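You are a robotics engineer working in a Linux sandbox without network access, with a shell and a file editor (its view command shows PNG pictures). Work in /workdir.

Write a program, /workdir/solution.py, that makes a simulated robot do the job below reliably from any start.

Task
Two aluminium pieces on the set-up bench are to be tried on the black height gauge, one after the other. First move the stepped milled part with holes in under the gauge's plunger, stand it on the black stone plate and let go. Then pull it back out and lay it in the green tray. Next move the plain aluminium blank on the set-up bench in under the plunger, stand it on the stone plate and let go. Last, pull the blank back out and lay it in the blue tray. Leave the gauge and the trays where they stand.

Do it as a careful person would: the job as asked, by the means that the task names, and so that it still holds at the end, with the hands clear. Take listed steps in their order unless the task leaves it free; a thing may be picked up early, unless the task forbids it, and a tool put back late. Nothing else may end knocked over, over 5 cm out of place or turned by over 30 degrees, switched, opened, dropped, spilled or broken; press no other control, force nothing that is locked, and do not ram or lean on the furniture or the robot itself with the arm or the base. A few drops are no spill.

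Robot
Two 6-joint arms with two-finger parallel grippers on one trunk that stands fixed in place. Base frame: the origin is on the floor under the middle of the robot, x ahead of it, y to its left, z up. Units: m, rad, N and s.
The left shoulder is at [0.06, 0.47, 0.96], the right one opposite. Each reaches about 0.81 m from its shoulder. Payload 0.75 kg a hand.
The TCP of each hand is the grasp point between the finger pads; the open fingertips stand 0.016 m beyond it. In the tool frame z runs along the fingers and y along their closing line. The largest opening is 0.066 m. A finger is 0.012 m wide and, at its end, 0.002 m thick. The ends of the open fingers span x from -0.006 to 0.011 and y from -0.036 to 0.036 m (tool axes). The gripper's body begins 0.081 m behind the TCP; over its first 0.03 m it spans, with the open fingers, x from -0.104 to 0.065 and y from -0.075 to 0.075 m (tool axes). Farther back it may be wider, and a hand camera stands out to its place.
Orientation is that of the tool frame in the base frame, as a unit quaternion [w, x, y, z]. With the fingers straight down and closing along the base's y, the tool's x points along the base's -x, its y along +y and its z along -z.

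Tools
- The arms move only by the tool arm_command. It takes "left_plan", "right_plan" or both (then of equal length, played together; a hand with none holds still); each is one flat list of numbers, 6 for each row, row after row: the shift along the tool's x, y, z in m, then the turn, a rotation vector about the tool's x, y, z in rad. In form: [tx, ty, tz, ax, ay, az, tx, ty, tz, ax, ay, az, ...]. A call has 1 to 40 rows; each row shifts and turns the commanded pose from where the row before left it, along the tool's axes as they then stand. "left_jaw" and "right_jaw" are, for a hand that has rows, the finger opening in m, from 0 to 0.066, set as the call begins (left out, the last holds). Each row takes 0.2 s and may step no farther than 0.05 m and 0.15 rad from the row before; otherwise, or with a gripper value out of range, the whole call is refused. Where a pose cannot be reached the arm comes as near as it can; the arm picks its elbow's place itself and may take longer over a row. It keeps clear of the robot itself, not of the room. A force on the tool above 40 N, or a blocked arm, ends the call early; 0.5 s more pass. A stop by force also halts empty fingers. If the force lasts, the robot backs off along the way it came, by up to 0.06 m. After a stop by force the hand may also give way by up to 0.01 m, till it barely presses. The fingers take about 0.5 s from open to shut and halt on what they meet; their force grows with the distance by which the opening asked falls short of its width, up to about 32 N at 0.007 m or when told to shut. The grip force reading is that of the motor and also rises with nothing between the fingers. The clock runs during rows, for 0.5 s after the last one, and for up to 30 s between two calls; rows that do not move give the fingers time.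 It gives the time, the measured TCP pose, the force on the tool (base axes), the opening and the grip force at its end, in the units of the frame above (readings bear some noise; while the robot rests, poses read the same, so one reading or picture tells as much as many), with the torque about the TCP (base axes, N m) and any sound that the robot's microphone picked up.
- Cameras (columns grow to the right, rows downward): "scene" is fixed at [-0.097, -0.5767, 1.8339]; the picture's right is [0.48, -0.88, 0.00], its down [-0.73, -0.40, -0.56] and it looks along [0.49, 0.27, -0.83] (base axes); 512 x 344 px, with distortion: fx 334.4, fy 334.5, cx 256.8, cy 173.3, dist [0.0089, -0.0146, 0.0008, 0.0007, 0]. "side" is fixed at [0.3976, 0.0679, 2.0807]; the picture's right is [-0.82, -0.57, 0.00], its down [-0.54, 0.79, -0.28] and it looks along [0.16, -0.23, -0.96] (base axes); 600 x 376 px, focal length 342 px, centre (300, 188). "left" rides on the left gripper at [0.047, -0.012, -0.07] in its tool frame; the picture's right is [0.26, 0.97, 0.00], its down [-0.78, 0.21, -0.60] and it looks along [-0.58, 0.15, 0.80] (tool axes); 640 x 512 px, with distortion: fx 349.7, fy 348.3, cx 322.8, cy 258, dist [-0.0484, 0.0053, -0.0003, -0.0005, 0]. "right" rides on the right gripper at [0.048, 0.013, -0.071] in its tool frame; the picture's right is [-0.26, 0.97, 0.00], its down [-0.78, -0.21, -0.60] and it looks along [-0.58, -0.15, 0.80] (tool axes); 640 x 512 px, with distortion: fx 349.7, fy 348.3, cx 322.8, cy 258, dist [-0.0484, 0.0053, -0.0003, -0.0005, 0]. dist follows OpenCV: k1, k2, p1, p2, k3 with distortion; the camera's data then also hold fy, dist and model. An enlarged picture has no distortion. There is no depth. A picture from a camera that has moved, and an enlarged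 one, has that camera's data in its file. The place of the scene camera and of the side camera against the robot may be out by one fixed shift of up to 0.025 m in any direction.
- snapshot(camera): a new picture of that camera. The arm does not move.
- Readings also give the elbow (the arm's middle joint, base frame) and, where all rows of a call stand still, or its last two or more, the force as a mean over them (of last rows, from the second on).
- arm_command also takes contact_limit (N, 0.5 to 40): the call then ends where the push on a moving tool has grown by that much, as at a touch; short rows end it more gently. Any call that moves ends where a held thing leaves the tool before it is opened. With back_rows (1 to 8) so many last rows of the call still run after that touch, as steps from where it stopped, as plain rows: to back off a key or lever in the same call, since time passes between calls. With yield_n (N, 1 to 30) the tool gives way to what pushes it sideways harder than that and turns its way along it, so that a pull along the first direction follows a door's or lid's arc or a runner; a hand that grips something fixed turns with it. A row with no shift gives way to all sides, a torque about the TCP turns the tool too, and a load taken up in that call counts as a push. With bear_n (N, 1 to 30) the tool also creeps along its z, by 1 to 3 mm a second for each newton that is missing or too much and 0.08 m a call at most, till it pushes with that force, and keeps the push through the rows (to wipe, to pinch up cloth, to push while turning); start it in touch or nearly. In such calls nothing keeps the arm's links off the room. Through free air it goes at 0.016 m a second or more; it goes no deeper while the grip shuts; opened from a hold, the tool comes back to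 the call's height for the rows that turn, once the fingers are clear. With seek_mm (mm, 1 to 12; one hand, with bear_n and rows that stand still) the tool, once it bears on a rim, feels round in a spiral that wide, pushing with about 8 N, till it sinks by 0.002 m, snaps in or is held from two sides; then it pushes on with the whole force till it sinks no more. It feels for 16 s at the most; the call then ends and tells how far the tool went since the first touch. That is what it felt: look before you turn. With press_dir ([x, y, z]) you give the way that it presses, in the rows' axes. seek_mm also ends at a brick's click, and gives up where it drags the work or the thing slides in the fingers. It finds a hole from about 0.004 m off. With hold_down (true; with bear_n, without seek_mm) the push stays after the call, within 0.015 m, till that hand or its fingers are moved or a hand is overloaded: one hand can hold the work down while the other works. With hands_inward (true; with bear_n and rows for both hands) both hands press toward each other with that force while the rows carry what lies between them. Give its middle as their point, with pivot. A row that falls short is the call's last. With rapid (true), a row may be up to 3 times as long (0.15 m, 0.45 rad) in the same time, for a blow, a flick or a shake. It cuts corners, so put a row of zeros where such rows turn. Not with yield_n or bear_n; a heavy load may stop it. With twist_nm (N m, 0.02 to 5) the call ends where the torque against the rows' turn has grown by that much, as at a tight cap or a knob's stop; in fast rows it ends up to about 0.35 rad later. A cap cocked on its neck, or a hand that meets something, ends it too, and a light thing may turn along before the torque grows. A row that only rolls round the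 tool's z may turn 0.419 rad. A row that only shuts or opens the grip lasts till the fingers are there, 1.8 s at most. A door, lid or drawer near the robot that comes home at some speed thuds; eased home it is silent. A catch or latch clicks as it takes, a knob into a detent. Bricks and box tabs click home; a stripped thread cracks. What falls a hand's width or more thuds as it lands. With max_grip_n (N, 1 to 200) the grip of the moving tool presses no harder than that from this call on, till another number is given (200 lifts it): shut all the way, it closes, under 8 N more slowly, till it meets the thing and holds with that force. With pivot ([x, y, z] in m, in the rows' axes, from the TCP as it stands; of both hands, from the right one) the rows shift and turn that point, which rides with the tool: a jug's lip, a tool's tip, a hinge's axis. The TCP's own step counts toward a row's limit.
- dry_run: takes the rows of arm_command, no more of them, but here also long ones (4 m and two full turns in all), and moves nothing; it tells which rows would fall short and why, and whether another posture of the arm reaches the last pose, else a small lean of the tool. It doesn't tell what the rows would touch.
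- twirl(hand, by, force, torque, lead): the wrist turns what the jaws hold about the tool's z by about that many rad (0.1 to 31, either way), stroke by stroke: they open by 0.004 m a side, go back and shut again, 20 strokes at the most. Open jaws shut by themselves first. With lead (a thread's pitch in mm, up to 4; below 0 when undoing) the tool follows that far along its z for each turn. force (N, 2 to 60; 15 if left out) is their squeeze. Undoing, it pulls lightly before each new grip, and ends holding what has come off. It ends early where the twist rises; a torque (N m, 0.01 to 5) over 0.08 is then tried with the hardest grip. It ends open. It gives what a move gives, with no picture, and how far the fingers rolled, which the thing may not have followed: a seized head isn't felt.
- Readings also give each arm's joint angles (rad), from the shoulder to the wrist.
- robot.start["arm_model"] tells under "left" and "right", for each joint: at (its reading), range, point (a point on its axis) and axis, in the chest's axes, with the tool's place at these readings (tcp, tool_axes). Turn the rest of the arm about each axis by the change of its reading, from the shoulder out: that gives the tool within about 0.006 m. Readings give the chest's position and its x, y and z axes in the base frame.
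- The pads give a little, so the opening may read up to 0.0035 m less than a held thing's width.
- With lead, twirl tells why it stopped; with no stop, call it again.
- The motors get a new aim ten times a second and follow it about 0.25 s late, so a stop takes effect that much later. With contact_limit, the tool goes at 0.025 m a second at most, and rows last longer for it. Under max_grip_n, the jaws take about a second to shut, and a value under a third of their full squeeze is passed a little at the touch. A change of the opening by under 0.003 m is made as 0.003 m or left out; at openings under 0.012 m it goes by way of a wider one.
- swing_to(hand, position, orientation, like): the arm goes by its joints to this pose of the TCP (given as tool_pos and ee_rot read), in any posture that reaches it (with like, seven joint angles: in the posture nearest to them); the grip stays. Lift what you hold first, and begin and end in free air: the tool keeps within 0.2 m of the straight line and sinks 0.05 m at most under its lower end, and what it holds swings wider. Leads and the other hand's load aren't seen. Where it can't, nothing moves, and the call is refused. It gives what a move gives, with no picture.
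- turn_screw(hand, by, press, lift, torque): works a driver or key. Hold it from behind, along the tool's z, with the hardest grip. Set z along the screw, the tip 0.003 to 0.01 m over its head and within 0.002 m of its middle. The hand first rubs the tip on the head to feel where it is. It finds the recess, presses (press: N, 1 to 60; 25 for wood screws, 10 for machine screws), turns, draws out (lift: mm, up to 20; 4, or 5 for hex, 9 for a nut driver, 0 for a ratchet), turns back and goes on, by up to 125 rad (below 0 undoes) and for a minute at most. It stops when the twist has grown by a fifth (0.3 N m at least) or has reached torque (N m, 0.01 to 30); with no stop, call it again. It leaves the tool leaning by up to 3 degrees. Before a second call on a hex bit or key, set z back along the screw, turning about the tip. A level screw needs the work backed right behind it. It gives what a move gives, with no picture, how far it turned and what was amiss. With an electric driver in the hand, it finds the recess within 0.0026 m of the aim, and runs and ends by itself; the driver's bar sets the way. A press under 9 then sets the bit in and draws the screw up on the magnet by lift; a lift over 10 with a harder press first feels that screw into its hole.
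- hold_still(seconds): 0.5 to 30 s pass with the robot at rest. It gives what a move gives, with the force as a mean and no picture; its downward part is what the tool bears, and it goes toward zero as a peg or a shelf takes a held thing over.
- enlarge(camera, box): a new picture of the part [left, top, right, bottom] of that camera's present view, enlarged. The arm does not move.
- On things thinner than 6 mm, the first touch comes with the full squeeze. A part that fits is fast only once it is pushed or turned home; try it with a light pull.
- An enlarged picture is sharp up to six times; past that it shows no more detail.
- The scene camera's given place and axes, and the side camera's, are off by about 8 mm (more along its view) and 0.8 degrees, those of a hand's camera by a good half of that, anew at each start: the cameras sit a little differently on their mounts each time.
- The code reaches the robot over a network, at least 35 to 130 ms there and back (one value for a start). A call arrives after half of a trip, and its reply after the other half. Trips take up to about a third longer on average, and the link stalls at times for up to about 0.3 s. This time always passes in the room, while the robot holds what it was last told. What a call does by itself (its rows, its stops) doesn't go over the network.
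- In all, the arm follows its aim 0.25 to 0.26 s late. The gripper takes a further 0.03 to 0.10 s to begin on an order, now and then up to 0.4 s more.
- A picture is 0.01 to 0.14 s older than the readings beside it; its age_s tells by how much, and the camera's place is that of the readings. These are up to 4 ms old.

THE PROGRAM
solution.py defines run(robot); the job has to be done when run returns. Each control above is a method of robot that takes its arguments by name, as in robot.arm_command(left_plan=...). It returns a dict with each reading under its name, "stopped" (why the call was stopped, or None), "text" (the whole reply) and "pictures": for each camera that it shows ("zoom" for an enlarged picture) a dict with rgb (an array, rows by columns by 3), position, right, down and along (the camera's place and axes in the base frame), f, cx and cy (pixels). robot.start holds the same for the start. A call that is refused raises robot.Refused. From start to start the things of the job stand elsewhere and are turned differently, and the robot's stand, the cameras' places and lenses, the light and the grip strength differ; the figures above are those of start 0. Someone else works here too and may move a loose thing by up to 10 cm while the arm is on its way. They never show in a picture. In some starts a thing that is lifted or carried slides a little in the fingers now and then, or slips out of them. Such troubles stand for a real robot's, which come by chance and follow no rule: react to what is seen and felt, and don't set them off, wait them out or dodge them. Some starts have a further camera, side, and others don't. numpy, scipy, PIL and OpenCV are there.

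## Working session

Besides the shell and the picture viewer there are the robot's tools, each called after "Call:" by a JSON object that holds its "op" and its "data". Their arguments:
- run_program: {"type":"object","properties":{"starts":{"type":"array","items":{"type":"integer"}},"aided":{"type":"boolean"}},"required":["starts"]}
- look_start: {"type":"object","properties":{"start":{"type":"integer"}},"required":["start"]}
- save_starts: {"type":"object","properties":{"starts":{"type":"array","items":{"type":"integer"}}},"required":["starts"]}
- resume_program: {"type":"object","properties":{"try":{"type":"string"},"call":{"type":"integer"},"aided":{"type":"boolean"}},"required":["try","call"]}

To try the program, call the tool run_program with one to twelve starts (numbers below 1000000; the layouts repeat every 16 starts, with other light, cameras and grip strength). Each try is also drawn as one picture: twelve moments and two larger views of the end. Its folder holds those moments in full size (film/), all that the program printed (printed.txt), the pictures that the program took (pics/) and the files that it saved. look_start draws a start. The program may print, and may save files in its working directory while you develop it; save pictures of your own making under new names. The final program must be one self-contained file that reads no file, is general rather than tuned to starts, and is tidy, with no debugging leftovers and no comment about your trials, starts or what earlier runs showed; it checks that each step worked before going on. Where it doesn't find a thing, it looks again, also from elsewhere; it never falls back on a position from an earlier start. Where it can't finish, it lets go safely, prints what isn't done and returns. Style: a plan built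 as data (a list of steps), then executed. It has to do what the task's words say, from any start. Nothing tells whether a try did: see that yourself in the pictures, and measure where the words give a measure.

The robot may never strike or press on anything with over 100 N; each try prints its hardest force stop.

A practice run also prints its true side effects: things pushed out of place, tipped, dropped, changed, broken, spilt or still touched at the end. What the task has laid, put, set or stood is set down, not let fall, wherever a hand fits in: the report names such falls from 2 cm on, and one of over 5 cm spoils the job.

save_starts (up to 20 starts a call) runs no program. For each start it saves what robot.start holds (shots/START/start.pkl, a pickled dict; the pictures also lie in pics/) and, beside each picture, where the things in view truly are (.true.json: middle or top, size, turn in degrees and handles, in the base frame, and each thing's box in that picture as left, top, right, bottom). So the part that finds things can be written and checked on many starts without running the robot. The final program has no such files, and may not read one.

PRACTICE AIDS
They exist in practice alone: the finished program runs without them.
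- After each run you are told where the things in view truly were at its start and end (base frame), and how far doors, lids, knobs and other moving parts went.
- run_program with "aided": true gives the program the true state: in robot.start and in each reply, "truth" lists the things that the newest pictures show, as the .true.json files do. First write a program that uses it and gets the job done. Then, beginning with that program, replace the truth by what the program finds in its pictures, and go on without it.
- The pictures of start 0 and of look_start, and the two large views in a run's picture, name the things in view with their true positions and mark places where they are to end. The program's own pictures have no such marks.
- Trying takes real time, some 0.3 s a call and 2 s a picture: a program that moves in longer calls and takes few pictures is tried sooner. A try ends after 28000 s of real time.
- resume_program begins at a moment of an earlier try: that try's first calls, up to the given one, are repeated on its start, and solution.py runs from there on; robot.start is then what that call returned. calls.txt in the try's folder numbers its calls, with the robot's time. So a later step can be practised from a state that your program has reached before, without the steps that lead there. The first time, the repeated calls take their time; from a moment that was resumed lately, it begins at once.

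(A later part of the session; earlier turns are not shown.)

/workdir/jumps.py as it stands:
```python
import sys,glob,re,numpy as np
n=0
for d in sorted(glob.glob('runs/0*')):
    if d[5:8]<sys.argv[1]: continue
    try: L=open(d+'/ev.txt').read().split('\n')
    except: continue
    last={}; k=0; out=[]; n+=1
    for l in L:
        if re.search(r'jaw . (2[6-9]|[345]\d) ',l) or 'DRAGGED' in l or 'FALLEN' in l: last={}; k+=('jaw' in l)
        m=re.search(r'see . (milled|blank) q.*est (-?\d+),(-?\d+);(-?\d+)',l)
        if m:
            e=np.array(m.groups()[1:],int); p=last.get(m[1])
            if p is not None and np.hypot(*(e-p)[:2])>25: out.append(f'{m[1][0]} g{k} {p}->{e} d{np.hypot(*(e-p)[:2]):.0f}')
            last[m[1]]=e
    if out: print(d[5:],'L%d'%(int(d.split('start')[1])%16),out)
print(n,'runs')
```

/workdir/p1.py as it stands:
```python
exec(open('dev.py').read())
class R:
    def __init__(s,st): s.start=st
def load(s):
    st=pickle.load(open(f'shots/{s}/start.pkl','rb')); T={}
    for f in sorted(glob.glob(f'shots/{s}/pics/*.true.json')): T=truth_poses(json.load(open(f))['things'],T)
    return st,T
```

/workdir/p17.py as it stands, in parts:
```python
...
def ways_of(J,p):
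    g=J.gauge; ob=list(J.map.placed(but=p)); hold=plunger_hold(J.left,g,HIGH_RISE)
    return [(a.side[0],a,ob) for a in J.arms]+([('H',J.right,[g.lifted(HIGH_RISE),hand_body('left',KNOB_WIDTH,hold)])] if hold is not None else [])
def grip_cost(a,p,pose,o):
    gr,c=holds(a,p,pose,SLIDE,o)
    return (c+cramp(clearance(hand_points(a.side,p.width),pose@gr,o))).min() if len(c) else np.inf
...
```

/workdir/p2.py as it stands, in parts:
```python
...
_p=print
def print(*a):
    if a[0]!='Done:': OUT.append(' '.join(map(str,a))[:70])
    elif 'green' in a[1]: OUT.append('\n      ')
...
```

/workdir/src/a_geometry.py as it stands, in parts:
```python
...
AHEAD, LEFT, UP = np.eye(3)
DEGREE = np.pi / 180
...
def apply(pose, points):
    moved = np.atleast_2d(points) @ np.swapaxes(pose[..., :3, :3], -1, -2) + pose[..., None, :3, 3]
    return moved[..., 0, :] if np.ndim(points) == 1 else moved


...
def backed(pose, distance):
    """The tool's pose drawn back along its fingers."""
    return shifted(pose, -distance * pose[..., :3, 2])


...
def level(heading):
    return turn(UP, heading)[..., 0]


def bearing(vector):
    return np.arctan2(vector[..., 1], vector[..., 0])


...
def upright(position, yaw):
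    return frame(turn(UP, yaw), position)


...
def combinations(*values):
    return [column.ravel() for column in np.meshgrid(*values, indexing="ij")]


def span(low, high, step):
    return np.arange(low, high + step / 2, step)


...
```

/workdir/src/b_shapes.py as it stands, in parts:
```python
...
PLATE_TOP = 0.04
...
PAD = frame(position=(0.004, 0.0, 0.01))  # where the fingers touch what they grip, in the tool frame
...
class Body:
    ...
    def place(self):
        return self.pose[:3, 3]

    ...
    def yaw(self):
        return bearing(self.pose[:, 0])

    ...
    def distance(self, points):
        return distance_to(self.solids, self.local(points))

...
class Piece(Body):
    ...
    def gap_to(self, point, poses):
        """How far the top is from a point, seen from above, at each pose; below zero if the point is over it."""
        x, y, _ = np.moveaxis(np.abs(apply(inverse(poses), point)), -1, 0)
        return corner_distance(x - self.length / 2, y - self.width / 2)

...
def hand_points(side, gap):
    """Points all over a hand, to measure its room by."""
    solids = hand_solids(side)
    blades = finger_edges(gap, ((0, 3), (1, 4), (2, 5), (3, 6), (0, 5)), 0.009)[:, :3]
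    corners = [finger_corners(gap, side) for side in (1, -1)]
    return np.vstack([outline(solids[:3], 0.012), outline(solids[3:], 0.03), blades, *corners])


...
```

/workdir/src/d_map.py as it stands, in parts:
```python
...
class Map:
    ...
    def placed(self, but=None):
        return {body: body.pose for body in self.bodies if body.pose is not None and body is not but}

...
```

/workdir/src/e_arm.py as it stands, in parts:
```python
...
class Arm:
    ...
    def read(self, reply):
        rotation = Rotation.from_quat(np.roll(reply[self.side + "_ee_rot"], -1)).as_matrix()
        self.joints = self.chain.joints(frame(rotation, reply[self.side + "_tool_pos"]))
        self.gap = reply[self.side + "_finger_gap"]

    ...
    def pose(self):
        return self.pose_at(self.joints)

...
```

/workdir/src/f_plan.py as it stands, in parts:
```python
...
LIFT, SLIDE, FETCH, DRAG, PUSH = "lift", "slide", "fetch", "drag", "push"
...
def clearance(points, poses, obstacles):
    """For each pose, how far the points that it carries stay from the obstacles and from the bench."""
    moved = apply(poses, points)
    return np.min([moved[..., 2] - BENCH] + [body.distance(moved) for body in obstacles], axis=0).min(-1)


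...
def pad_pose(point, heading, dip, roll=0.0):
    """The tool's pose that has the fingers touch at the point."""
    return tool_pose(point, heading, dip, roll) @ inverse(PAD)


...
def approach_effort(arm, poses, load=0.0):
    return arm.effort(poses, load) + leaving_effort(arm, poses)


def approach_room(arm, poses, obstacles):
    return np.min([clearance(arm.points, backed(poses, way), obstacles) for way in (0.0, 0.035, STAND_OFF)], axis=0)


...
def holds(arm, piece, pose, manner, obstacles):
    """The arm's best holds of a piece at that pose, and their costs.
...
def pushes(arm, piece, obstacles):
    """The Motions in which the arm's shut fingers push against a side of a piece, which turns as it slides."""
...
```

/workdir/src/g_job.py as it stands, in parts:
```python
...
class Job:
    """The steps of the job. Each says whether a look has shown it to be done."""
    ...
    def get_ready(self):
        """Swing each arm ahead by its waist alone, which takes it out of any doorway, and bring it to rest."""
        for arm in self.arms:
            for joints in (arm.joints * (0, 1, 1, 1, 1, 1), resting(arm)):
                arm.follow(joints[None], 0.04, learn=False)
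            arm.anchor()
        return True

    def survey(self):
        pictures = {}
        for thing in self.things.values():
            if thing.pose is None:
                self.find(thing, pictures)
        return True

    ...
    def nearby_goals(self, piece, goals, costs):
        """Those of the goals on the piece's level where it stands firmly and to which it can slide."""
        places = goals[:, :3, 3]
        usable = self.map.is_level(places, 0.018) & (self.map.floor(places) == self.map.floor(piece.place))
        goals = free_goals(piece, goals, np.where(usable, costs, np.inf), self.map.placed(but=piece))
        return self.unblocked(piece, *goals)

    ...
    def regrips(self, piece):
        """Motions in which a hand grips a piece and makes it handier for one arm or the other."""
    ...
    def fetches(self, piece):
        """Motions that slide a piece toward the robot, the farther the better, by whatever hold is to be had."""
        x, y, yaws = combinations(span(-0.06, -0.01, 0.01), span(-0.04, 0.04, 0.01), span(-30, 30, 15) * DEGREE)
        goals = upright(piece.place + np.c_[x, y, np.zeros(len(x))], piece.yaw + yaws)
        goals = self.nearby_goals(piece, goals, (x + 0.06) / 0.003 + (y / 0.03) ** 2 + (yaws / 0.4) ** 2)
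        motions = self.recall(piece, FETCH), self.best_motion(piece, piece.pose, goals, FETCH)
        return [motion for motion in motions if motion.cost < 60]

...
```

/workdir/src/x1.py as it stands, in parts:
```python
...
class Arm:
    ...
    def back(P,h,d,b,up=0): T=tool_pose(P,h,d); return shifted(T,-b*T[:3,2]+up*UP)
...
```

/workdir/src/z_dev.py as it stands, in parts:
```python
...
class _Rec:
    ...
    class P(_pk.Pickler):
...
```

```bash
cd /workdir && cat p21.py; cat p2.py | head -90; cat p22.py; cat mk.sh
```

```text
# p21.py seed count : mock runs of one piece that gets shifted on the plate (anywhere free, also under a held plunger)
exec(open('p2.py').read().split("if __name__")[0])
_cn=Job.come_near; ST={}
def cn(self,arm,pose,body,looks=0):
    if isinstance(body,Piece) and self.stands_on(body,self.gauge) and not ST['done']:
        ST['n']-=1
        if ST['n']<0:
            for k in range(2000):
                q=nudged(body.pose,np.r_[0,0,0,0,0,r2.normal()*.06]); q[:3,3]=apply(self.gauge.pose,(r2.uniform(-.03,.03),r2.uniform(-.02,.058),PLATE_TOP)); d=np.linalg.norm(q[:3,3]-body.place)
                if .03<d<.1 and (self.rise or body.gap_to(self.gauge.place,q)>.004) and distance_to(body.solids,apply(inverse(q),apply(self.gauge.pose,[(0,.106,.043)]))).min()>.014:
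                    body.pose=q; ST['done']=f"{body.name[0]}{ST['k']} ({(q[0,3]-self.gauge.place[0])*1e3:.0f},{(q[1,3]-self.gauge.place[1])*1e3:.0f};{np.degrees(wrapped(body.yaw,np.pi)):.0f})"; OUT.clear(); return False
    return _cn(self,arm,pose,body,looks)
Job.come_near=cn
FULL=list(PLAN); import re
LS=[int(a) for a in sys.argv[3].split(',')] if len(sys.argv)>3 else list(range(16))
for seed in (range(int(sys.argv[1]),int(sys.argv[1])+int(sys.argv[2])) if sys.argv[2]!='-' else map(int,sys.argv[1].split(','))):
    r2=np.random.default_rng(seed); rng=np.random.default_rng(seed+1000); TRIES=4; L=LS[seed%len(LS)]; k=r2.choice([0,0,0,1,2]); m=r2.random()<.6; ST.update(n=k,k=k,done=None)
    PLAN[:]=FULL[:2]+(FULL[2:6] if m else FULL[6:10])+FULL[10:]
    st,T=load(L); OUT.clear(); t=time.time(); run(R(st))
    txt=re.sub(r' d-?\d+/-?\d+ h-?\d+ b\d+| e[\d./]+ p[\d.]+| m\d+\w+| roll-?\d+','',' | '.join(OUT)).replace('\n','')
    _p(seed,'L%d'%L,ST['done'],'FAIL' if 'Not done' in txt else 'ok',f'[{time.time()-t:.0f}s]',txt[:190],flush=True)
exec(open('p1.py').read())
# kinematic mock: checks planning only
rng=np.random.default_rng(0); OUT=[]
def follow(self,route,pace,learn=True):
    route=np.vstack([self.joints,route]); P=self.pose_at(np.linspace(route[:-1],route[1:],8)).reshape(-1,4,4)
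    if all(b.pose is not None for b in J.map.bodies):
        ob=[b for b in J.obstacles(self) if not isinstance(b,Piece)]
        pts=apply(P,hand_points(self.side,self.gap))
        for c,who in [(b.distance(pts).min(),b.name[:2]) for b in ob]+[(pts[...,2].min()-BENCH,'be')]:
            if c<J.low and not(self.held and self.held.body is J.gauge): J.low,J.who=c,who+('H' if self.held else '')
    if self.held and self.held.body is not J.gauge: J.bends+=list(route[:,2]); J.pitch=min(J.pitch,route[:,4].min())
    if not((route[1:]>Arm.LOW-.1)&(route[1:]<Arm.HIGH+.1)).all(): OUT.append(f'LIMIT{route.min(0)[3:].round(2)}{route.max(0)[3:].round(2)}')
    self.joints=route[-1]
def jaw(self,o,f=200): self.gap=o or (self.held.width if self.held else 0)
Arm.follow=follow; Arm.jaw=jaw; Arm.anchor=lambda s:None; Arm.view=lambda s:type('V',(),{})()
Map.sight=lambda s,v,b,r,e=0:True; Job.glance=lambda s,a:None
def find(self,b,p=None): b.pose=T[b.name.split()[0]]; self.map.loosen(b,b.doubt(.1,.5))
Job.find=find
_mv=Job.move
def mv(self,piece,plan):
    m=_mv(self,piece,plan)
    dip=lambda P: np.degrees(np.arcsin(-P[2,2]))
    if m.arm:
        g=m.goal[:3,3]; ref=min([self.gauge,self.things['green tray'],self.things['blue tray']],key=lambda b:np.linalg.norm(b.place-g)); pad=(m.hold@PAD)[:3,3]
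        OUT.append(f"{'W' if len(m.way)>3 else dict(lift='C',slide='S',fetch='F',drag='D',push='U')[m.manner]}{m.arm.side[0]}{'^' if m.hold[2,0]>0 else ''} c{m.cost:.0f} d{dip(m.hold):.0f}/{dip(m.way[-1]):.0f} h{np.degrees(wrapped(bearing(m.hold[:,2]),np.pi)):.0f} b{np.hypot(*pad[:2])*1e3:.0f} ({(g-ref.place)[0]*1e3:.0f},{(g-ref.place)[1]*1e3:.0f};{np.degrees(wrapped(bearing(m.goal[:,0]),np.pi)):.0f})"+self.txt)
    else: OUT.append('-')
    return m
Job.move=mv
_sd=Job.set_down
def sd(self,arm):
    p=arm.held.body; _sd(self,arm); p.pose=nudged(p.pose,rng.normal(size=6)*[.002,.002,0,0,0,.04]); b=self.bends; self.txt=f' m{self.low*1e3:.0f}{self.who} e{b[0]:.2f}/{min(b):.2f}/{b[-1]:.2f} p{self.pitch:.2f}'.replace('0.','.'); self.low=1; self.bends=[]; self.pitch=9
Job.set_down=sd
_lp=Job.lift_plunger
def lp(self,r):
    _lp(self,r); OUT.append("P%d"%(r*1e3)); self.low=1
Job.lift_plunger=lp
_n=Job.nudge
def drag(self,arm,p,m):
    h=m.hold; _n(self,arm,p,m); a=arm.joints; under=p.gap_to(self.gauge.place,p.pose)<0
    for k in range(20):
        q=nudged(p.pose,rng.normal(size=6)*[.005,.005,0,0,0,.2])
        if p.gap_to(self.gauge.place,q)>.004 or under and p.gap_to(self.gauge.place,q)<0: p.pose=q; break
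    self.txt=f' m{self.low*1e3:.0f}{self.who} roll{np.degrees(np.arcsin(h[2,1])):.0f}'; self.low=1
Job.nudge=drag
_i=Job.__init__
def init(self,r):
    global J; _i(self,r); J=self; self.low=1; self.bends=[]; self.pitch=9
Job.__init__=init
_p=print
def print(*a):
    if a[0]!='Done:': OUT.append(' '.join(map(str,a))[:70])
    elif 'green' in a[1]: OUT.append('\n      ')
if __name__=='__main__':
  for s in map(int,sys.argv[1:]):
    st,T=load(s); OUT.clear(); t=time.time(); run(R(st)); _p(s,f'[{time.time()-t:.0f}s]',' | '.join(OUT),flush=True)
# p22.py Lm yaw... : families of rough grips
exec(open('p17.py').read().split("if __name__=='__main__':\n  L")[0])
def family(arm,p,ob,flip,top,maxskew,roll=0):
    q,skew,dip,back=combinations(range(4) if p.length<.06 else (0,2),span(-maxskew,maxskew,5),span(16,46,2.5),span(-.003,.033,.003))
    pts=UP*(p.height-top)-back[:,None]*level(q*np.pi/2)
    G_=tool_pose(pts,q*np.pi/2+skew*DEGREE,dip*DEGREE)@frame(turn(UP,flip*np.pi))@inverse(PAD); P=p.pose@G_
    half=np.where(q%2,p.width,p.length)/2; wide=np.where(q%2,p.length,p.width)/2
    deep=(half-back)*np.cos(skew*DEGREE)-wide*np.abs(np.sin(skew*DEGREE))
    c=approach_effort(arm,P); c[deep<.0015]=np.inf
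    i=np.flatnonzero(np.isfinite(c))
    if not len(i): return None
    i=i[clearance(arm.points,P[i],ob)>.004]
    if not len(i): return None
    room=approach_room(arm,P[i],ob); i=i[room>.004]; room=room[room>.004]
    if not len(i): return None
    ok=approach_room(arm,P[i],[p])>.002; i,room=i[ok],room[ok]
    return room.max() if len(i) else None
if __name__=='__main__':
  arg=sys.argv[1]; L=int(arg[:-1]); st,T=load(L); J=Job(R(st)); J.get_ready(); J.survey(); g=J.gauge
  p=J.things[{'m':'milled part','b':'blank'}[arg[-1]]]; W=ways_of(J,p); ob=W[0][2]; rows={}
  for w in map(int,sys.argv[2:]):
    for x in (30,20,10,0):
        s=''
        for y in (55,40,25,10,-5,-20):
            p.pose=g.pose@upright((x/1e3,y/1e3,PLATE_TOP),w*DEGREE); t=''
            if p.distance(apply(g.pose,(0,.106,.043)))<.014 or abs(p.gap_to(g.place,p.pose))<.003: s+='       .'; continue
            for n,a,o in W:
                if grip_cost(a,p,p.pose,o)<25: t='o'; break
            if not t:
                for f,args in (('s',(0,.011,25)),('h',(0,.007,25)),('F',(1,.011,25))):
                    ks=[(family(a,p,o,*args) or 0,n) for n,a,o in W]; k,n=max(ks)
                    if k and not(f=='h' and t): t+=f'{f}{n}{min(k*1e3,9):.0f}'
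            s+=(('_' if p.gap_to(g.place,p.pose)<.003 else '')+(t or '#')).rjust(8)
        rows[x]=rows.get(x,'')+s+' |'
  _p(arg,sys.argv[2:],(g.place[:2]*1e3).round()); [_p(f'{x:4d}',r) for x,r in rows.items()]
#!/bin/sh
# ./mk.sh [final] | ./mk.sh until N | ./mk.sh resume RUN STEP [UNTIL]
cd /workdir; cat src/[a-w]_*.py > solution.py; [ "$1" = final ] || cat src/z_dev.py >> solution.py
[ "$1" = until ] && echo "_UNTIL=$2" >> solution.py
[ "$1" = resume ] && { d=$(ls -d /workdir/runs/$2*); echo "_RESUME=('$d',$3); _UNTIL=${4:-99}" >> solution.py; python3 -c "import pickle;print('call',pickle.load(open('$d/states.pkl','rb'))[$3][0])"; }
[ -f extra.py ] && [ "$1" != final ] && cat extra.py >> solution.py
python3 -c "import ast;ast.parse(open('solution.py').read())"; wc -l solution.py
```

```bash
cd /workdir && python jumps.py 038 | cut -c1-200 | head -60
```

```text
041_start50 L2 ['b g0 [ -20 -435  -15]->[ -53 -509  -17] d81']
042_start114 L2 ['b g5 [-52 -32  15]->[21 -9 15] d77']
042_start116 L4 ['m g1 [-42 -36  68]->[ 0 30 66] d78']
042_start117 L5 ['m g2 [ 4 -1 80]->[24 22 83] d30']
042_start118 L6 ['m g3 [-53 -48  57]->[ 9 -2 57] d77']
042_start119 L7 ['b g6 [-57 -45  31]->[-13  39  31] d95']
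042_start120 L8 ['m g1 [-62 -51  61]->[ 2 16 55] d93']
042_start121 L9 ['m g1 [-58 -50  60]->[-16  31  59] d91']
042_start122 L10 ['m g1 [-38 -31  68]->[21  1 71] d67']
042_start123 L11 ['m g3 [-51  21  60]->[-21  14  54] d31']
042_start126 L14 ['b g5 [-52 -41  62]->[ 6 12 62] d79']
043_start22 L6 ['b g6 [ -5 -11  55]->[113  95  15] d159', 'b g6 [113  95  15]->[ -4 -14  54] d160']
044_start40 L8 ['m g6 [-25  13  34]->[ 1 26 35] d29']
045_start124 L12 ['m g3 [-50  20  67]->[-26   1  70] d31']
045_start137 L9 ['m g1 [-59 -51  61]->[16  7 61] d95']
045_start152 L8 ['m g1 [-49 -50  59]->[ 10 -11  56] d71']
045_start153 L9 ['b g6 [-58 -50  23]->[-29   8  21] d65']
046_start137 L9 ['m g2 [ -3 -10  66]->[29 37 69] d57']
046_start22 L6 ['m g2 [-10 -22  48]->[21 32 49] d62']
046_start32 L0 ['m g2 [-7 -6 51]->[ 3 45 45] d52']
046_start39 L7 ['m g2 [ -6   1 -16]->[ -2  60 -26] d59']
047_start55 L7 ['m g4 [-47  45  39]->[19 49 40] d66']
48 runs
```

```bash
cd /workdir && cat p17.py | head -50; python - <<'E'
exec(open('p1.py').read())
for L in (6,7,8,9):
    st,T=load(L); a=Job(R(st)).left; print(L,T['gauge'][:3,3].round(3),np.degrees(bearing(T['gauge'][:,0])).round(),a.chain.upper,a.chain.fore,a.chain.hand,a.chain.shoulder)
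E
```

```text
# p17.py LAYOUT m|b yaw : map of grips (l,r,H=held plunger), hooks (d) over the plate; _ = under plunger
exec(open('p2.py').read().split("if __name__")[0])
def ways_of(J,p):
    g=J.gauge; ob=list(J.map.placed(but=p)); hold=plunger_hold(J.left,g,HIGH_RISE)
    return [(a.side[0],a,ob) for a in J.arms]+([('H',J.right,[g.lifted(HIGH_RISE),hand_body('left',KNOB_WIDTH,hold)])] if hold is not None else [])
def grip_cost(a,p,pose,o):
    gr,c=holds(a,p,pose,SLIDE,o)
    return (c+cramp(clearance(hand_points(a.side,p.width),pose@gr,o))).min() if len(c) else np.inf
if __name__=='__main__':
  L=int(sys.argv[1]); st,T=load(L); J=Job(R(st)); J.get_ready(); J.survey(); g=J.gauge
  p=J.things[{'m':'milled part','b':'blank'}[sys.argv[2]]]; W=ways_of(J,p); ob=W[0][2]; rows={}
  for w in map(int,sys.argv[3:]):
    for x in (40,25,10,-5,-20,-35):
        s=''
        for y in (60,45,30,15,0,-15,-30):
            p.pose=g.pose@upright((x/1e3,y/1e3,PLATE_TOP),w*DEGREE); t=''
            if p.distance(apply(g.pose,(0,.106,.043)))<.014: s+='    .'; continue
            for n,a,o in W:
                if grip_cost(a,p,p.pose,o)<25: t+=n
            if not t and any(hooks(a,p,ob)[1].min(initial=99)<25 for a in J.arms): t='d'
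            s+=(('_' if p.gap_to(g.place,p.pose)<.004 else '')+(t or '#')).rjust(5)
        rows[x]=rows.get(x,'')+s+' |'
  _p('L',L,sys.argv[2:],(g.place[:2]*1e3).round()); [_p(f'{x:4d}',r) for x,r in rows.items()]
6 [0.7 0.1 0.8] 0.0 0.3058835235837328 0.299958713825753 0.19971061564173295 [0.1 0.5 1. ]
7 [0.6 0.1 0.8] 0.0 0.3058121318718406 0.3000539284861973 0.1997174504143291 [0.1 0.5 1. ]
8 [0.6 0.1 0.8] 0.0 0.30583660670364493 0.30002188253525774 0.1998123369564552 [0.1 0.5 1. ]
9 [0.7 0.1 0.8] 0.0 0.30584535307897026 0.3000673424416593 0.19981666597158507 [0.1 0.5 1. ]
```

```bash
cd /workdir && cat > p25.py <<'E'
# p25.py Lm yaw... : gain from narrow openings / lug grips
exec(open('p17.py').read().split("if __name__=='__main__':\n  L")[0])
def family(arm,p,ob,opening,lug,flip=0,maxskew=20):
    if lug: q,skew,dip,back=combinations((0,2),span(-maxskew,maxskew,5),span(14,46,2.5),(.030,.032,.034))
    else: q,skew,dip,back=combinations((0,2),span(-maxskew,maxskew,5),span(14,46,2.5),span(0,.033,.003))
    pts=UP*(.0115 if lug else p.height-.011)-back[:,None]*level(q*np.pi/2)
    G_=pad_pose(pts,q*np.pi/2+skew*DEGREE,dip*DEGREE,flip*np.pi); P=p.pose@G_
    deep=(.038 if lug else p.length/2)-back-p.width/2*np.tan(np.abs(skew)*DEGREE)
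    c=approach_effort(arm,P); c[deep<.003]=np.inf
    i=np.flatnonzero(c<20)
    if not len(i): return None
    H=hand_points(arm.side,opening)
    i=i[clearance(H,P[i],ob)>.003]
    if not len(i): return None
    room=np.min([clearance(H,backed(P[i],w),ob+[p]) for w in (0,.012,.024,.036,.048,.06,.075)],axis=0)
    return room.max() if room.max()>.003 else None
if __name__=='__main__':
  arg=sys.argv[1]; L=int(arg[:-1]); st,T=load(L); J=Job(R(st)); J.get_ready(); J.survey(); g=J.gauge
  p=J.things[{'m':'milled part','b':'blank'}[arg[-1]]]; W=ways_of(J,p); ob=W[0][2]; rows={}
  for w in map(int,sys.argv[2:]):
    for x in (40,30,20,10,0,-10):
        s=''
        for y in (55,40,25,10,-5,-20):
            p.pose=g.pose@upright((x/1e3,y/1e3,PLATE_TOP),w*DEGREE); t=''
            if p.distance(apply(g.pose,(0,.106,.043)))<.014 or abs(p.gap_to(g.place,p.pose))<.002: s+='     .'; continue
            for n,a,o in W:
                if grip_cost(a,p,p.pose,o)<25: t='o'; break
            if not t and any(holds(a,p,p.pose,FETCH,o)[1].min(initial=99)<40 for n,a,o in W): t='f'
            if not t:
                for f,args in (('n',(.044,0)),('N',(.044,0,1)),('g',(.047,1)),('G',(.047,1,1))):
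                    ks=[(family(a,p,list(o),*args) or 0,n) for n,a,o in W]; k,n=max(ks)
                    if k: t+=f'{f}{n}{min(k*1e3,9):.0f}'; break
            s+=(('_' if p.gap_to(g.place,p.pose)<.002 else '')+(t or '#')).rjust(6)
        rows[x]=rows.get(x,'')+s+' |'
  _p(arg,sys.argv[2:],(g.place[:2]*1e3).round()); [_p(f'{x:4d}',r) for x,r in rows.items()]
E
(timeout 500 python p25.py 6m 35 50 62 > o1.txt 2>&1; timeout 500 python p25.py 8m 35 50 62 >> o1.txt 2>&1) & (timeout 500 python p25.py 7m 35 50 62 > o2.txt 2>&1; timeout 500 python p25.py 9m 35 50 62 >> o2.txt 2>&1); wait; cat o1.txt o2.txt | head -40
```

```text
6m ['35', '50', '62'] [670.  77.]
  40      #     #     #     #     #     # |     #     #     #     #     #     # |     #     #     #     #     f     # |
  30      #     #     #     #     #     # |     #     #     #     #     #     f |     #     #     #     f     f     f |
  20    nl4     f     #    _#     .     # |     #     #     #    _#     f     f |     #     #     #     .     f     f |
  10    nl5     #     .    _#    _#     o |     #     #     .    _#    _f     o |     .     #     .    _f    _f     o |
   0      o   nl5     f    _f    _o     o |     .     #     f    _f    _o     . |     .     f    _f    _f    _o    _o |
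 -10      .     o     o     .    _o    _o |     .     f     f     .    _o    _o |     .     o     o     .    _o    _o |
8m ['35', '50', '62'] [648.  75.]
  40      #     f     #     #     #     o |     #     #     #     #     #     o |     #     #     #     #     f     o |
  30      #     f     f     #     #     o |     #     #     #     #     f     o |     #     #     #     f     f     o |
  20    nl4     f     f    _#     .     o |     #     #     #    _f     o     o |     #     #     #     .     o     o |
  10    nl6     #     .    _o    _o     o |     #     #     .    _f    _o     o |     .     #     .    _f    _o     o |
   0      o   nl5     o    _o    _o     o |     .     #     o    _o    _o     . |     .     f    _f    _o    _o    _o |
 -10      .     o     o     .    _o    _o |     .     f     o     .    _o    _o |     .     o     o     .    _o    _o |
7m ['35', '50', '62'] [638. 125.]
  40      f     f     f     f     f     # |     f     #     #     #     #     # |     #     #     #     #     f     # |
  30      #     f     f     o     f     f |     f     f     #     #     #     # |     #     #     #     f     f     f |
  20    nl4     f     f    _o     .     f |     #     f     f    _#     f     # |     #     #     #     .     f     f |
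  10    nl6     f     .    _o    _o     o |     #     f     .    _#    _f     f |     .     #     .    _f    _f     f |
   0      o   nl5     o    _o    _o     o |     .     f     f    _f    _f     . |     .     f    _f    _f    _f    _o |
 -10      .     o     o     .    _o    _o |     .   nl5     o     .    _f    _o |     .     f     f     .    _o    _o |
9m ['35', '50', '62'] [654.  75.]
  40      #     f     #     #     #     # |     #     #     #     #     #     # |     #     #     #     #     f     # |
  30      #     f     #     #     #     o |     #     #     #     #     #     o |     #     #     #     f     f     o |
  20    nl4     f     f    _#     .     o |     #     #     #    _f     o     o |     #     #     #     .     f     o |
  10    nl6     #     .    _o    _o     o |     #     #     .    _f    _o     o |     .     #     .    _f    _o     o |
   0      o   nl5     f    _o    _o     o |     .     #     f    _o    _o     . |     .     f    _f    _o    _o    _o |
 -10      .     o     o     .    _o    _o |     .     f     o     .    _o    _o |     .     o     o     .    _o    _o |
```

```bash
cd /workdir && cat p1.py | head -20; ./mk.sh final; (timeout 560 python p21.py 0 24 6,7,8,9 > o1.txt 2>&1) & (timeout 560 python p21.py 100 24 6,7,8,9 > o2.txt 2>&1); wait; cat o1.txt o2.txt | cut -c1-170 | head -60
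```

```text
exec(open('dev.py').read())
class R:
    def __init__(s,st): s.start=st
def load(s):
    st=pickle.load(open(f'shots/{s}/start.pkl','rb')); T={}
    for f in sorted(glob.glob(f'shots/{s}/pics/*.true.json')): T=truth_poses(json.load(open(f))['things'],T)
    return st,T
2132 solution.py
0 L6 m2 (-29,43;72) ok [16s] Sl c7 (-44,46;75) | Cl c1 (0,0;-65) |       
1 L7 b0 (-28,39;36) ok [23s] Wl c46 (-17,-5;15) | Sl c19 (-6,-2;20) | Sl c7 (-60,-50;15) | Cl c8 (-44,50;-30)
2 L8 m2 (-24,27;64) ok [14s] Cl c2 (0,0;-61) |       
3 L9 m2 (-23,11;66) ok [13s] Cl c2 (0,0;-69) |       
4 L6 m1 (-25,27;53) ok [27s] - | Cl c18 (-60,-50;67) | P24 | Sr c11 (-12,-14;50) | Sl c17 (0,0;75) | Sl c8 (-44,38;82) | Cl c1 (0,0;-65) |       
5 L7 b1 (-4,56;26) ok [20s] Sl c2 (-44,38;22) | Cl c8 (-44,50;-30)
6 L8 m0 (10,6;63) ok [14s] Sr c25 (-3,-5;65) | Sr c4 (-52,22;67) | Cl c1 (0,0;-76) |       
7 L9 b2 (-30,44;17) ok [31s] P50 | Sr c30 (-52,-42;15) | Cr c6 (44,25;15)
8 L6 b1 (17,48;49) ok [60s] Ul c61 (30,68;21) | Ul c61 (34,67;27) | Ul c51 (34,49;4) | Sl c29 (-54,31;23) | P50 | Sr c19 (-60,-50;15) | Cr c6 (-44,50;0)
9 L7 m0 (-30,45;-22) ok [25s] Wl c21 (-6,2;-15) | Sl c1 (-44,38;-8) | Cl c0 (0,0;30) |       
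10 L8 m1 (11,46;62) ok [19s] Dl^ c55 (-51,56;62) | Cl c1 (0,0;-61) |       
11 L9 m0 (-28,-8;65) ok [14s] Sr c7 (-5,-11;65) | Sl c8 (-44,46;75) | Cl c1 (0,0;-69) |       
12 L6 b1 (21,-20;52) ok [8s] P50 | Sr c20 (-60,-50;68) | Cr c6 (0,50;45)
13 L7 b2 (-15,41;7) ok [25s] Cl c9 (-44,50;-30)
14 L8 m0 (4,38;61) ok [37s] - | Dl^ c57 (-40,40;61) | Cl c9 (-52,-42;67) | P24 | Sr c6 (-3,-5;65) | Sr c8 (-52,22;67) | Cl c1 (0,0;-76) |       
15 L9 b2 (-27,25;17) ok [20s] P50 | Sr c27 (-52,-42;15) | Cr c6 (44,25;15)
16 L6 m0 (-9,28;62) ok [17s] - | Cl c20 (-60,-50;67) | P24 | Sr c11 (-12,-14;50) | Sr c5 (-52,22;60) | Cl c1 (0,0;55) |       
17 L7 m1 (7,37;-16) ok [19s] Sl c2 (-44,46;-15) | Cl c0 (0,0;15) |       
18 L8 b2 (-28,38;21) ok [15s] P50 | Sr c26 (-52,-42;15) | Cr c6 (44,25;15)
19 L9 b0 (-26,4;25) ok [10s] Sr c6 (-5,-3;25) | Sr c5 (-52,-42;22) | Cr c6 (44,25;15)
20 L6 m2 (-24,57;57) ok [10s] Fl c25 (-54,47;72) | Cl c1 (0,0;70) |       
21 L7 b0 (-25,29;23) ok [20s] Wl c46 (-17,-5;15) | Sl c19 (-6,-2;20) | Sl c7 (-60,-50;15) | Cl c9 (-44,50;-30)
22 L8 m1 (21,45;56) FAIL [61s] Ul c60 (34,79;35) | - | Setback: the milled part lies where no hand can carry it from | - | Setback: the milled part lies where no hand can
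23 L9 b0 (-23,31;21) ok [10s] Sr c18 (-5,-3;25) | Sr c5 (-52,-42;22) | Cr c6 (44,25;15)
100 L6 m1 (-27,56;55) ok [30s] - | Cl c22 (-60,-50;60) | P24 | Sr c11 (-12,-14;50) | Sr c5 (-52,22;60) | Cl c1 (0,0;55) |       
101 L7 m0 (-28,30;-27) ok [24s] Wl c22 (-12,3;-15) | Sl c1 (-44,38;-8) | Cl c0 (0,0;30) |       
102 L8 m0 (-12,33;63) ok [23s] - | Cl c12 (-52,-42;75) | P24 | Sr c6 (-3,-5;65) | Sl c8 (-44,46;75) | Cl c1 (0,0;-61) |       
103 L9 m0 (-13,32;55) ok [29s] - | Cl c16 (-52,-42;67) | P24 | Sr c7 (-5,-11;65) | Sl c8 (-44,46;75) | Cl c1 (0,0;-69) |       
104 L6 b1 (15,44;53) ok [48s] Ul c60 (26,66;26) | Ul c53 (34,51;5) | Sl c44 (-50,35;29) | P50 | Sr c18 (-60,-50;15) | Cr c7 (-44,50;0)
105 L7 b0 (0,11;37) ok [18s] - | Sl c20 (-60,-50;15) | Cl c8 (-44,50;-30)
106 L8 m0 (-22,5;57) ok [14s] Sr c7 (-3,-5;65) | Sl c8 (-44,46;75) | Cl c1 (0,0;-61) |       
107 L9 m0 (14,18;59) ok [28s] - | Fl c20 (-46,18;74) | Cl c11 (-52,-42;67) | P24 | Sr c7 (-5,-11;65) | Sr c5 (-52,22;67) | Cl c1 (0,0;-69) |       
108 L6 b0 (-9,-1;67) ok [9s] Sr c21 (-3,-5;55) | Sr c9 (-60,-50;68) | Cr c6 (0,50;45)
109 L7 b0 (-10,27;30) ok [25s] Wl c47 (-17,-5;15) | Sl c19 (-6,-2;20) | Sl c7 (-60,-50;15) | Cl c8 (-44,50;-30)
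110 L8 m0 (0,-1;67) ok [14s] Sr c18 (-3,-5;65) | Sr c5 (-52,22;67) | Cl c1 (0,0;-61) |       
111 L9 m0 (-18,6;58) ok [14s] Sr c8 (-5,-11;65) | Sr c5 (-52,22;67) | Cl c1 (0,0;-69) |       
112 L6 b0 (-29,-14;56) ok [8s] Sr c9 (-7,-10;55) | Sr c8 (-60,-50;68) | Cr c6 (0,50;45)
113 L7 m0 (13,18;-30) ok [24s] LIMIT[-0.   0.2 -2.7][2.6 0.9 0. ] | Wl c41 (-18,2;-5) | Sl c0 (-44,46;0) | Cl c0 (0,0;30) |       
114 L8 m0 (12,27;54) ok [50s] - | Dl^ c68 (-4,39;54) | Dl^ c55 (-45,43;55) | Cl c10 (-52,-42;67) | P24 | Sr c6 (-3,-5;65) | Sr c9 (-52,22;67) | Cl c1 (0,0;-61) |       
115 L9 b1 (-6,50;26) ok [16s] Sl c3 (-44,38;22) | P50 | Sr c17 (-52,-42;15) | Cr c6 (44,25;15)
116 L6 b0 (-12,23;64) ok [40s] - | Dl^ c55 (-48,40;64) | Cl c22 (-60,-34;8) | P24 | Sr c9 (-11,-5;25) | Sr c8 (-60,-50;22) | Cr c5 (-44,50;0)
117 L7 m0 (-22,35;-33) ok [19s] Wl c25 (-12,3;-15) | Sl c1 (-44,46;-15) | Cl c0 (0,0;30) |       
118 L8 b0 (-17,21;19) ok [10s] Sr c17 (-5,-3;25) | Sr c5 (-52,-42;15) | Cr c6 (44,25;15)
119 L9 b0 (-21,39;18) ok [9s] Sr c21 (-5,-3;25) | Sr c5 (-52,-42;22) | Cr c6 (44,25;15)
120 L6 m0 (3,9;51) ok [11s] - | Fl c23 (-47,-1;66) | Cl c1 (0,0;-65) |       
121 L7 m0 (5,26;-27) ok [20s] Wl c40 (-18,0;0) | Sl c0 (-44,38;0) | Cl c0 (0,0;30) |       
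122 L8 m2 (-17,44;63) ok [11s] Cl c6 (0,0;-61) |       
123 L9 m0 (-19,-6;62) ok [11s] Sr c7 (-5,-11;65) | Sr c4 (-52,22;67) | Cl c1 (0,0;-69) |       
```

```bash
cd /workdir && cat ed.py && cat > p26.py <<'E'
# p26.py case... : what pushes exist and where they lead
exec(open('p2.py').read().split("if __name__")[0])
for case in sys.argv[1:]:
    L,n,x,y,w=case.split(','); st,T=load(int(L)); J=Job(R(st)); J.get_ready(); J.survey(); g=J.gauge
    p=J.things[{'m':'milled part','b':'blank'}[n]]; p.pose=g.pose@upright((float(x)/1e3,float(y)/1e3,PLATE_TOP),float(w)*DEGREE); ob=J.map.placed(but=p)
    f=lambda P:f"({(P[0,3]-g.place[0])*1e3:.0f},{(P[1,3]-g.place[1])*1e3:.0f};{np.degrees(bearing(P[:,0])):.0f})"
    t=time.time(); U=[u for a in J.arms for u in pushes(a,p,ob)]; ok=[u for u in U if len(J.nearby_goals(p,u.goal[None],0.0)[0])]
    _p(case,'pushes',len(U),len(ok),'regrips',len(J.regrips(p)),'fetch',[round(m.cost) for m in J.fetches(p)],'holdsF',[holds(a,p,p.pose,FETCH,ob)[1].min(initial=99).round() for a in J.arms],f'{time.time()-t:.0f}s')
    out=[]
    for u in ok:
        s=min(holds(a,p,u.goal,SLIDE,ob)[1].min(initial=99) for a in J.arms); F=min(holds(a,p,u.goal,FETCH,ob)[1].min(initial=99) for a in J.arms)
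        if min(s,F)<99: out.append(f'{u.arm.side[0]}{f(u.goal)}c{u.cost:.0f}s{s:.0f}F{F:.0f}')
    _p('   ',' '.join(out)[:1500],f'{time.time()-t:.0f}s',flush=True)
E
(timeout 560 python p26.py 7,m,21,48,38 7,m,42,62,30 6,m,21,32,49 > o1.txt 2>&1) & (timeout 560 python p26.py 8,m,21,45,56 8,m,34,79,35 9,m,29,37,69 > o2.txt 2>&1); wait; cat o1.txt o2.txt | cut -c1-1500 | head -60
```

```text
def sub(f,a,b,n=1):
    s=open(f).read(); assert s.count(a)>=1,(f,a); s=s.replace(a,b) if n==0 else s.replace(a,b,n); open(f,'w').write(s)
def between(f,a,b,new):
    s=open(f).read(); i=s.index(a); j=s.index(b,i) if b else len(s); open(f,'w').write(s[:i]+new+s[j:])
A,B,C,M,E_,F,G,Z=['src/'+n+'.py' for n in 'a_geometry b_shapes c_vision d_map e_arm f_plan g_job z_dev'.split()]
7,m,21,48,38 pushes 136 131 regrips 0 fetch [] holdsF [np.float64(99.0), np.float64(99.0)] 5s
    l(23,36;33)c7s18F10 l(26,37;31)c6s19F10 l(29,25;24)c9s17F6 l(28,38;30)c6s19F12 l(30,40;29)c7s99F12 l(31,41;28)c9s99F12 l(24,36;37)c4s99F12 l(26,25;35)c4s18F8 l(26,37;35)c3s99F12 l(30,26;32)c4s99F12 l(34,15;29)c7s99F12 l(28,38;34)c2s99F12 l(34,28;30)c3s99F11 l(30,40;33)c3s99F12 l(38,31;27)c4s99F11 l(31,42;32)c4s99F12 l(41,34;25)c5s99F11 l(24,36;40)c2s99F13 l(28,25;43)c2s99F15 l(26,37;39)c1s99F13 l(32,27;41)c1s99F14 l(38,16;42)c2s99F17 l(28,39;38)c0s99F13 l(36,29;38)c0s99F14 l(43,20;38)c2s99F17 l(30,40;37)c1s99F13 l(39,32;35)c1s99F13 l(48,24;34)c2s99F17 l(31,42;36)c2s99F13 l(42,36;33)c2s99F12 l(52,29;31)c6s99F15 l(25,37;44)c2s99F14 l(27,37;43)c1s99F14 l(29,39;42)c0s99F14 l(37,30;46)c1s99F19 l(30,41;41)c1s99F14 l(40,34;44)c1s99F17 l(32,42;39)c2s99F13 l(42,37;41)c2s99F16 l(25,37;48)c2s99F16 l(27,38;47)c0s99F16 l(29,39;46)c0s99F16 l(31,41;45)c0s99F15 l(32,43;43)c2s99F14 l(33,51;40)c2s99F15 l(44,55;43)c3s99F18 l(32,53;38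)c0s99F16 l(43,58;38)c1s99F17 l(41,62;33)c0s99F16 l(35,68;24)c2s6F6 l(33,51;42)c2s99F15 l(44,55;45)c3s99F19 l(32,53;39)c1s99F17 l(42,59;40)c1s99F17 l(40,62;35)c0s99F16 l(38,65;31)c0s99F15 l(27,58;32)c2s99F18 l(34,68;26)c2s6F5 l(33,51;43)c2s99F16 l(44,56;48)c4s99F20 l(32,53;40)c1s99F17 l(37,66;33)c0s99F16 l(34,68;28)c2s99F5 l(32,52;44)c3s99F17 l(32,54;42)c1s99F17 l(42,60;45)c2s99F18 l(30,55;39)c0s99F17 l(37,66;36)c1s99F16 l(45,75;34)c3s99F15 l(34,68;31)c2s99F5 l(41,78;27)c2s99F16 l(32,52;45)c3s99F17 l(32,54;43)c1s99F17 l(42,60;48)c2s99F21 l(44,76;38)c4s99F14 l(33
7,m,42,62,30 pushes 89 55 regrips 0 fetch [] holdsF [np.float64(99.0), np.float64(15.0)] 5s
    l(44,50;32)c10s99F14 l(46,38;35)c10s99F14 l(46,51;31)c9s99F14 l(50,39;33)c9s99F14 l(48,52;30)c8s99F14 l(54,41;30)c9s99F14 l(50,53;29)c9s99F15 l(44,50;36)c6s99F14 l(47,39;43)c8s99F18 l(46,51;35)c5s99F14 l(52,40;41)c8s99F18 l(48,52;34)c5s99F14 l(55,42;38)c8s99F20 l(50,53;33)c5s99F15 l(52,55;31)c7s99F15 l(44,50;40)c4s99F16 l(47,51;39)c2s99F16 l(49,52;38)c2s99F16 l(51,54;37)c3s99F17 l(52,55;35)c4s99F16 18s
6,m,21,32,49 pushes 84 71 regrips 0 fetch [] holdsF [np.float64(99.0), np.float64(99.0)] 3s
    l(42,61;34)c4s99F16 l(41,62;38)c6s99F17 l(37,64;31)c7s99F16 l(40,62;42)c11s99F19 l(36,65;35)c12s99F17 10s
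8,m,21,45,56 pushes 138 134 regrips 0 fetch [] holdsF [np.float64(99.0), np.float64(99.0)] 5s
    l(39,76;41)c1s99F7 l(34,79;35)c2s4F4 l(38,77;45)c2s99F7 l(37,77;49)c3s99F18 20s
8,m,34,79,35 pushes 85 54 regrips 2 fetch [25] holdsF [np.float64(99.0), np.float64(4.0)] 5s
    l(25,71;30)c3s6F5 l(27,69;28)c6s6F5 l(24,72;34)c1s99F5 l(26,70;31)c2s99F5 l(27,69;29)c4s99F5 l(24,72;35)c1s99F5 l(26,70;33)c2s99F5 l(27,69;30)c3s99F5 l(20,60;25)c9s18F7 l(24,72;36)c1s99F6 l(26,70;34)c1s99F6 l(27,69;31)c3s99F5 l(24,72;38)c1s99F7 l(26,70;35)c1s99F7 l(28,69;33)c3s99F6 l(36,67;30)c3s99F6 l(38,68;28)c1s99F5 l(40,69;27)c0s99F15 l(44,72;25)c2s99F16 l(38,68;32)c9s99F15 l(41,69;31)c7s99F14 l(42,70;30)c8s99F15 l(46,82;37)c2s99F16 l(45,84;35)c1s99F16 l(46,82;39)c3s99F15 l(45,84;36)c1s99F16 l(46,82;40)c2s99F15 l(45,84;37)c1s99F16 l(44,86;35)c1s99F16 l(46,82;41)c2s99F15 l(57,86;47)c5s99F19 l(45,84;39)c1s99F15 l(44,86;36)c0s99F16 l(46,82;42)c2s99F15 l(57,86;49)c6s99F18 l(45,84;40)c1s99F15 l(44,86;38)c1s99F16 15s
9,m,29,37,69 pushes 45 45 regrips 0 fetch [] holdsF [np.float64(99.0), np.float64(99.0)] 3s
    l(47,21;74)c5s99F16 l(49,24;72)c2s99F19 l(50,26;80)c5s99F17 l(52,30;77)c5s99F19 l(38,29;79)c6s99F19 8s
```

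```bash
cd /workdir && cat > p27.py <<'E'
exec(open('p2.py').read().split("if __name__")[0])
for case in sys.argv[1:]:
    L,n,x,y,w=case.split(','); st,T=load(int(L)); J=Job(R(st)); J.get_ready(); J.survey(); g=J.gauge
    p=J.things[{'m':'milled part','b':'blank'}[n]]; p.pose=g.pose@upright((float(x)/1e3,float(y)/1e3,PLATE_TOP),float(w)*DEGREE); ob=J.map.placed(but=p)
    f=lambda P:f"({(P[0,3]-g.place[0])*1e3:.0f},{(P[1,3]-g.place[1])*1e3:.0f};{np.degrees(bearing(P[:,0])):.0f})"
    G,c=holds(J.left,p,p.pose,FETCH,ob); P=p.pose@G
    _p(case,len(c),' '.join(f"c{k:.0f} h{np.degrees(bearing(q[:,2])):.0f} d{np.degrees(np.arcsin(-q[2,2])):.0f}{'^' if q[2,0]>0 else ''} pad{((h@PAD)[:2,3]*1e3).round()} r{approach_room(J.left,q[None],ob)[0]*1e3:.0f} sq{clearance(hand_points('left',p.width),q,ob)*1e3:.0f};" for q,h,k in list(zip(P,G,c))[:6]))
    _p('   fetch',[(round(m.cost),f(m.goal)) for m in J.fetches(p)])
E
timeout 560 python p27.py 7,m,42,62,30 7,m,28,38,34 7,m,26,25,35 7,m,33,51,42 6,m,42,61,34 8,m,39,76,41 9,m,47,21,74 9,m,38,29,79 2>&1 | cut -c1-420 | head -40
```

```text
7,m,42,62,30 1 c15 h-60 d28^ pad[0. 9.] r3 sq-10;
   fetch []
7,m,28,38,34 90 c12 h29 d26^ pad[-12.   0.] r11 sq-1; c12 h29 d26^ pad[-15.   0.] r11 sq-2; c12 h29 d28^ pad[-9.  0.] r11 sq-2; c12 h29 d28^ pad[-12.   0.] r11 sq-3; c12 h29 d26^ pad[-18.   0.] r11 sq-3; c12 h29 d24^ pad[-15.   0.] r10 sq-3;
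   fetch []
7,m,26,25,35 90 c11 h15 d26 pad[-18.   0.] r3 sq1; c12 h25 d26^ pad[-9.  0.] r14 sq3; c12 h25 d26^ pad[-6.  0.] r13 sq3; c12 h25 d26^ pad[-12.   0.] r16 sq4; c12 h25 d26^ pad[-3.  0.] r11 sq4; c12 h25 d26^ pad[-15.   0.] r16 sq4;
   fetch []
7,m,33,51,42 33 c16 h32 d28^ pad[-18.   0.] r8 sq0; c16 h32 d26^ pad[-21.   0.] r7 sq-0; c16 h32 d28^ pad[-21.   0.] r7 sq-0; c16 h32 d28^ pad[-15.   0.] r6 sq1; c16 h32 d26^ pad[-18.   0.] r6 sq0; c17 h32 d24^ pad[-21.   0.] r5 sq0;
   fetch [(40, '(23,41;27)')]
6,m,42,61,34 1 c16 h-61 d21^ pad[0. 3.] r3 sq-10;
   fetch []
8,m,39,76,41 5 c8 h-59 d16 pad[0. 6.] r3 sq-12; c16 h-54 d31^ pad[0. 0.] r3 sq-9; c17 h-59 d36^ pad[0. 6.] r3 sq-12; c17 h-59 d33^ pad[0. 6.] r3 sq-12; c17 h-59 d31^ pad[0. 6.] r3 sq-12;
   fetch []
9,m,47,21,74 11 c16 h-6 d26^ pad[0. 3.] r4 sq4; c16 h-6 d24^ pad[0. 3.] r4 sq4; c16 h-6 d24^ pad[0. 0.] r4 sq3; c17 h-6 d24^ pad[0. 6.] r4 sq4; c17 h-6 d26^ pad[0. 6.] r3 sq4; c17 h-6 d21^ pad[0. 6.] r3 sq4;
   fetch [(41, '(27,11;89)')]
9,m,38,29,79 7 c19 h4 d24^ pad[0. 0.] r4 sq4; c19 h4 d21^ pad[0. 0.] r4 sq4; c19 h4 d26^ pad[0. 0.] r4 sq4; c19 h4 d28^ pad[0. 0.] r4 sq4; c19 h4 d31^ pad[0. 0.] r4 sq4; c19 h4 d33^ pad[0. 0.] r4 sq4;
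   fetch []
```

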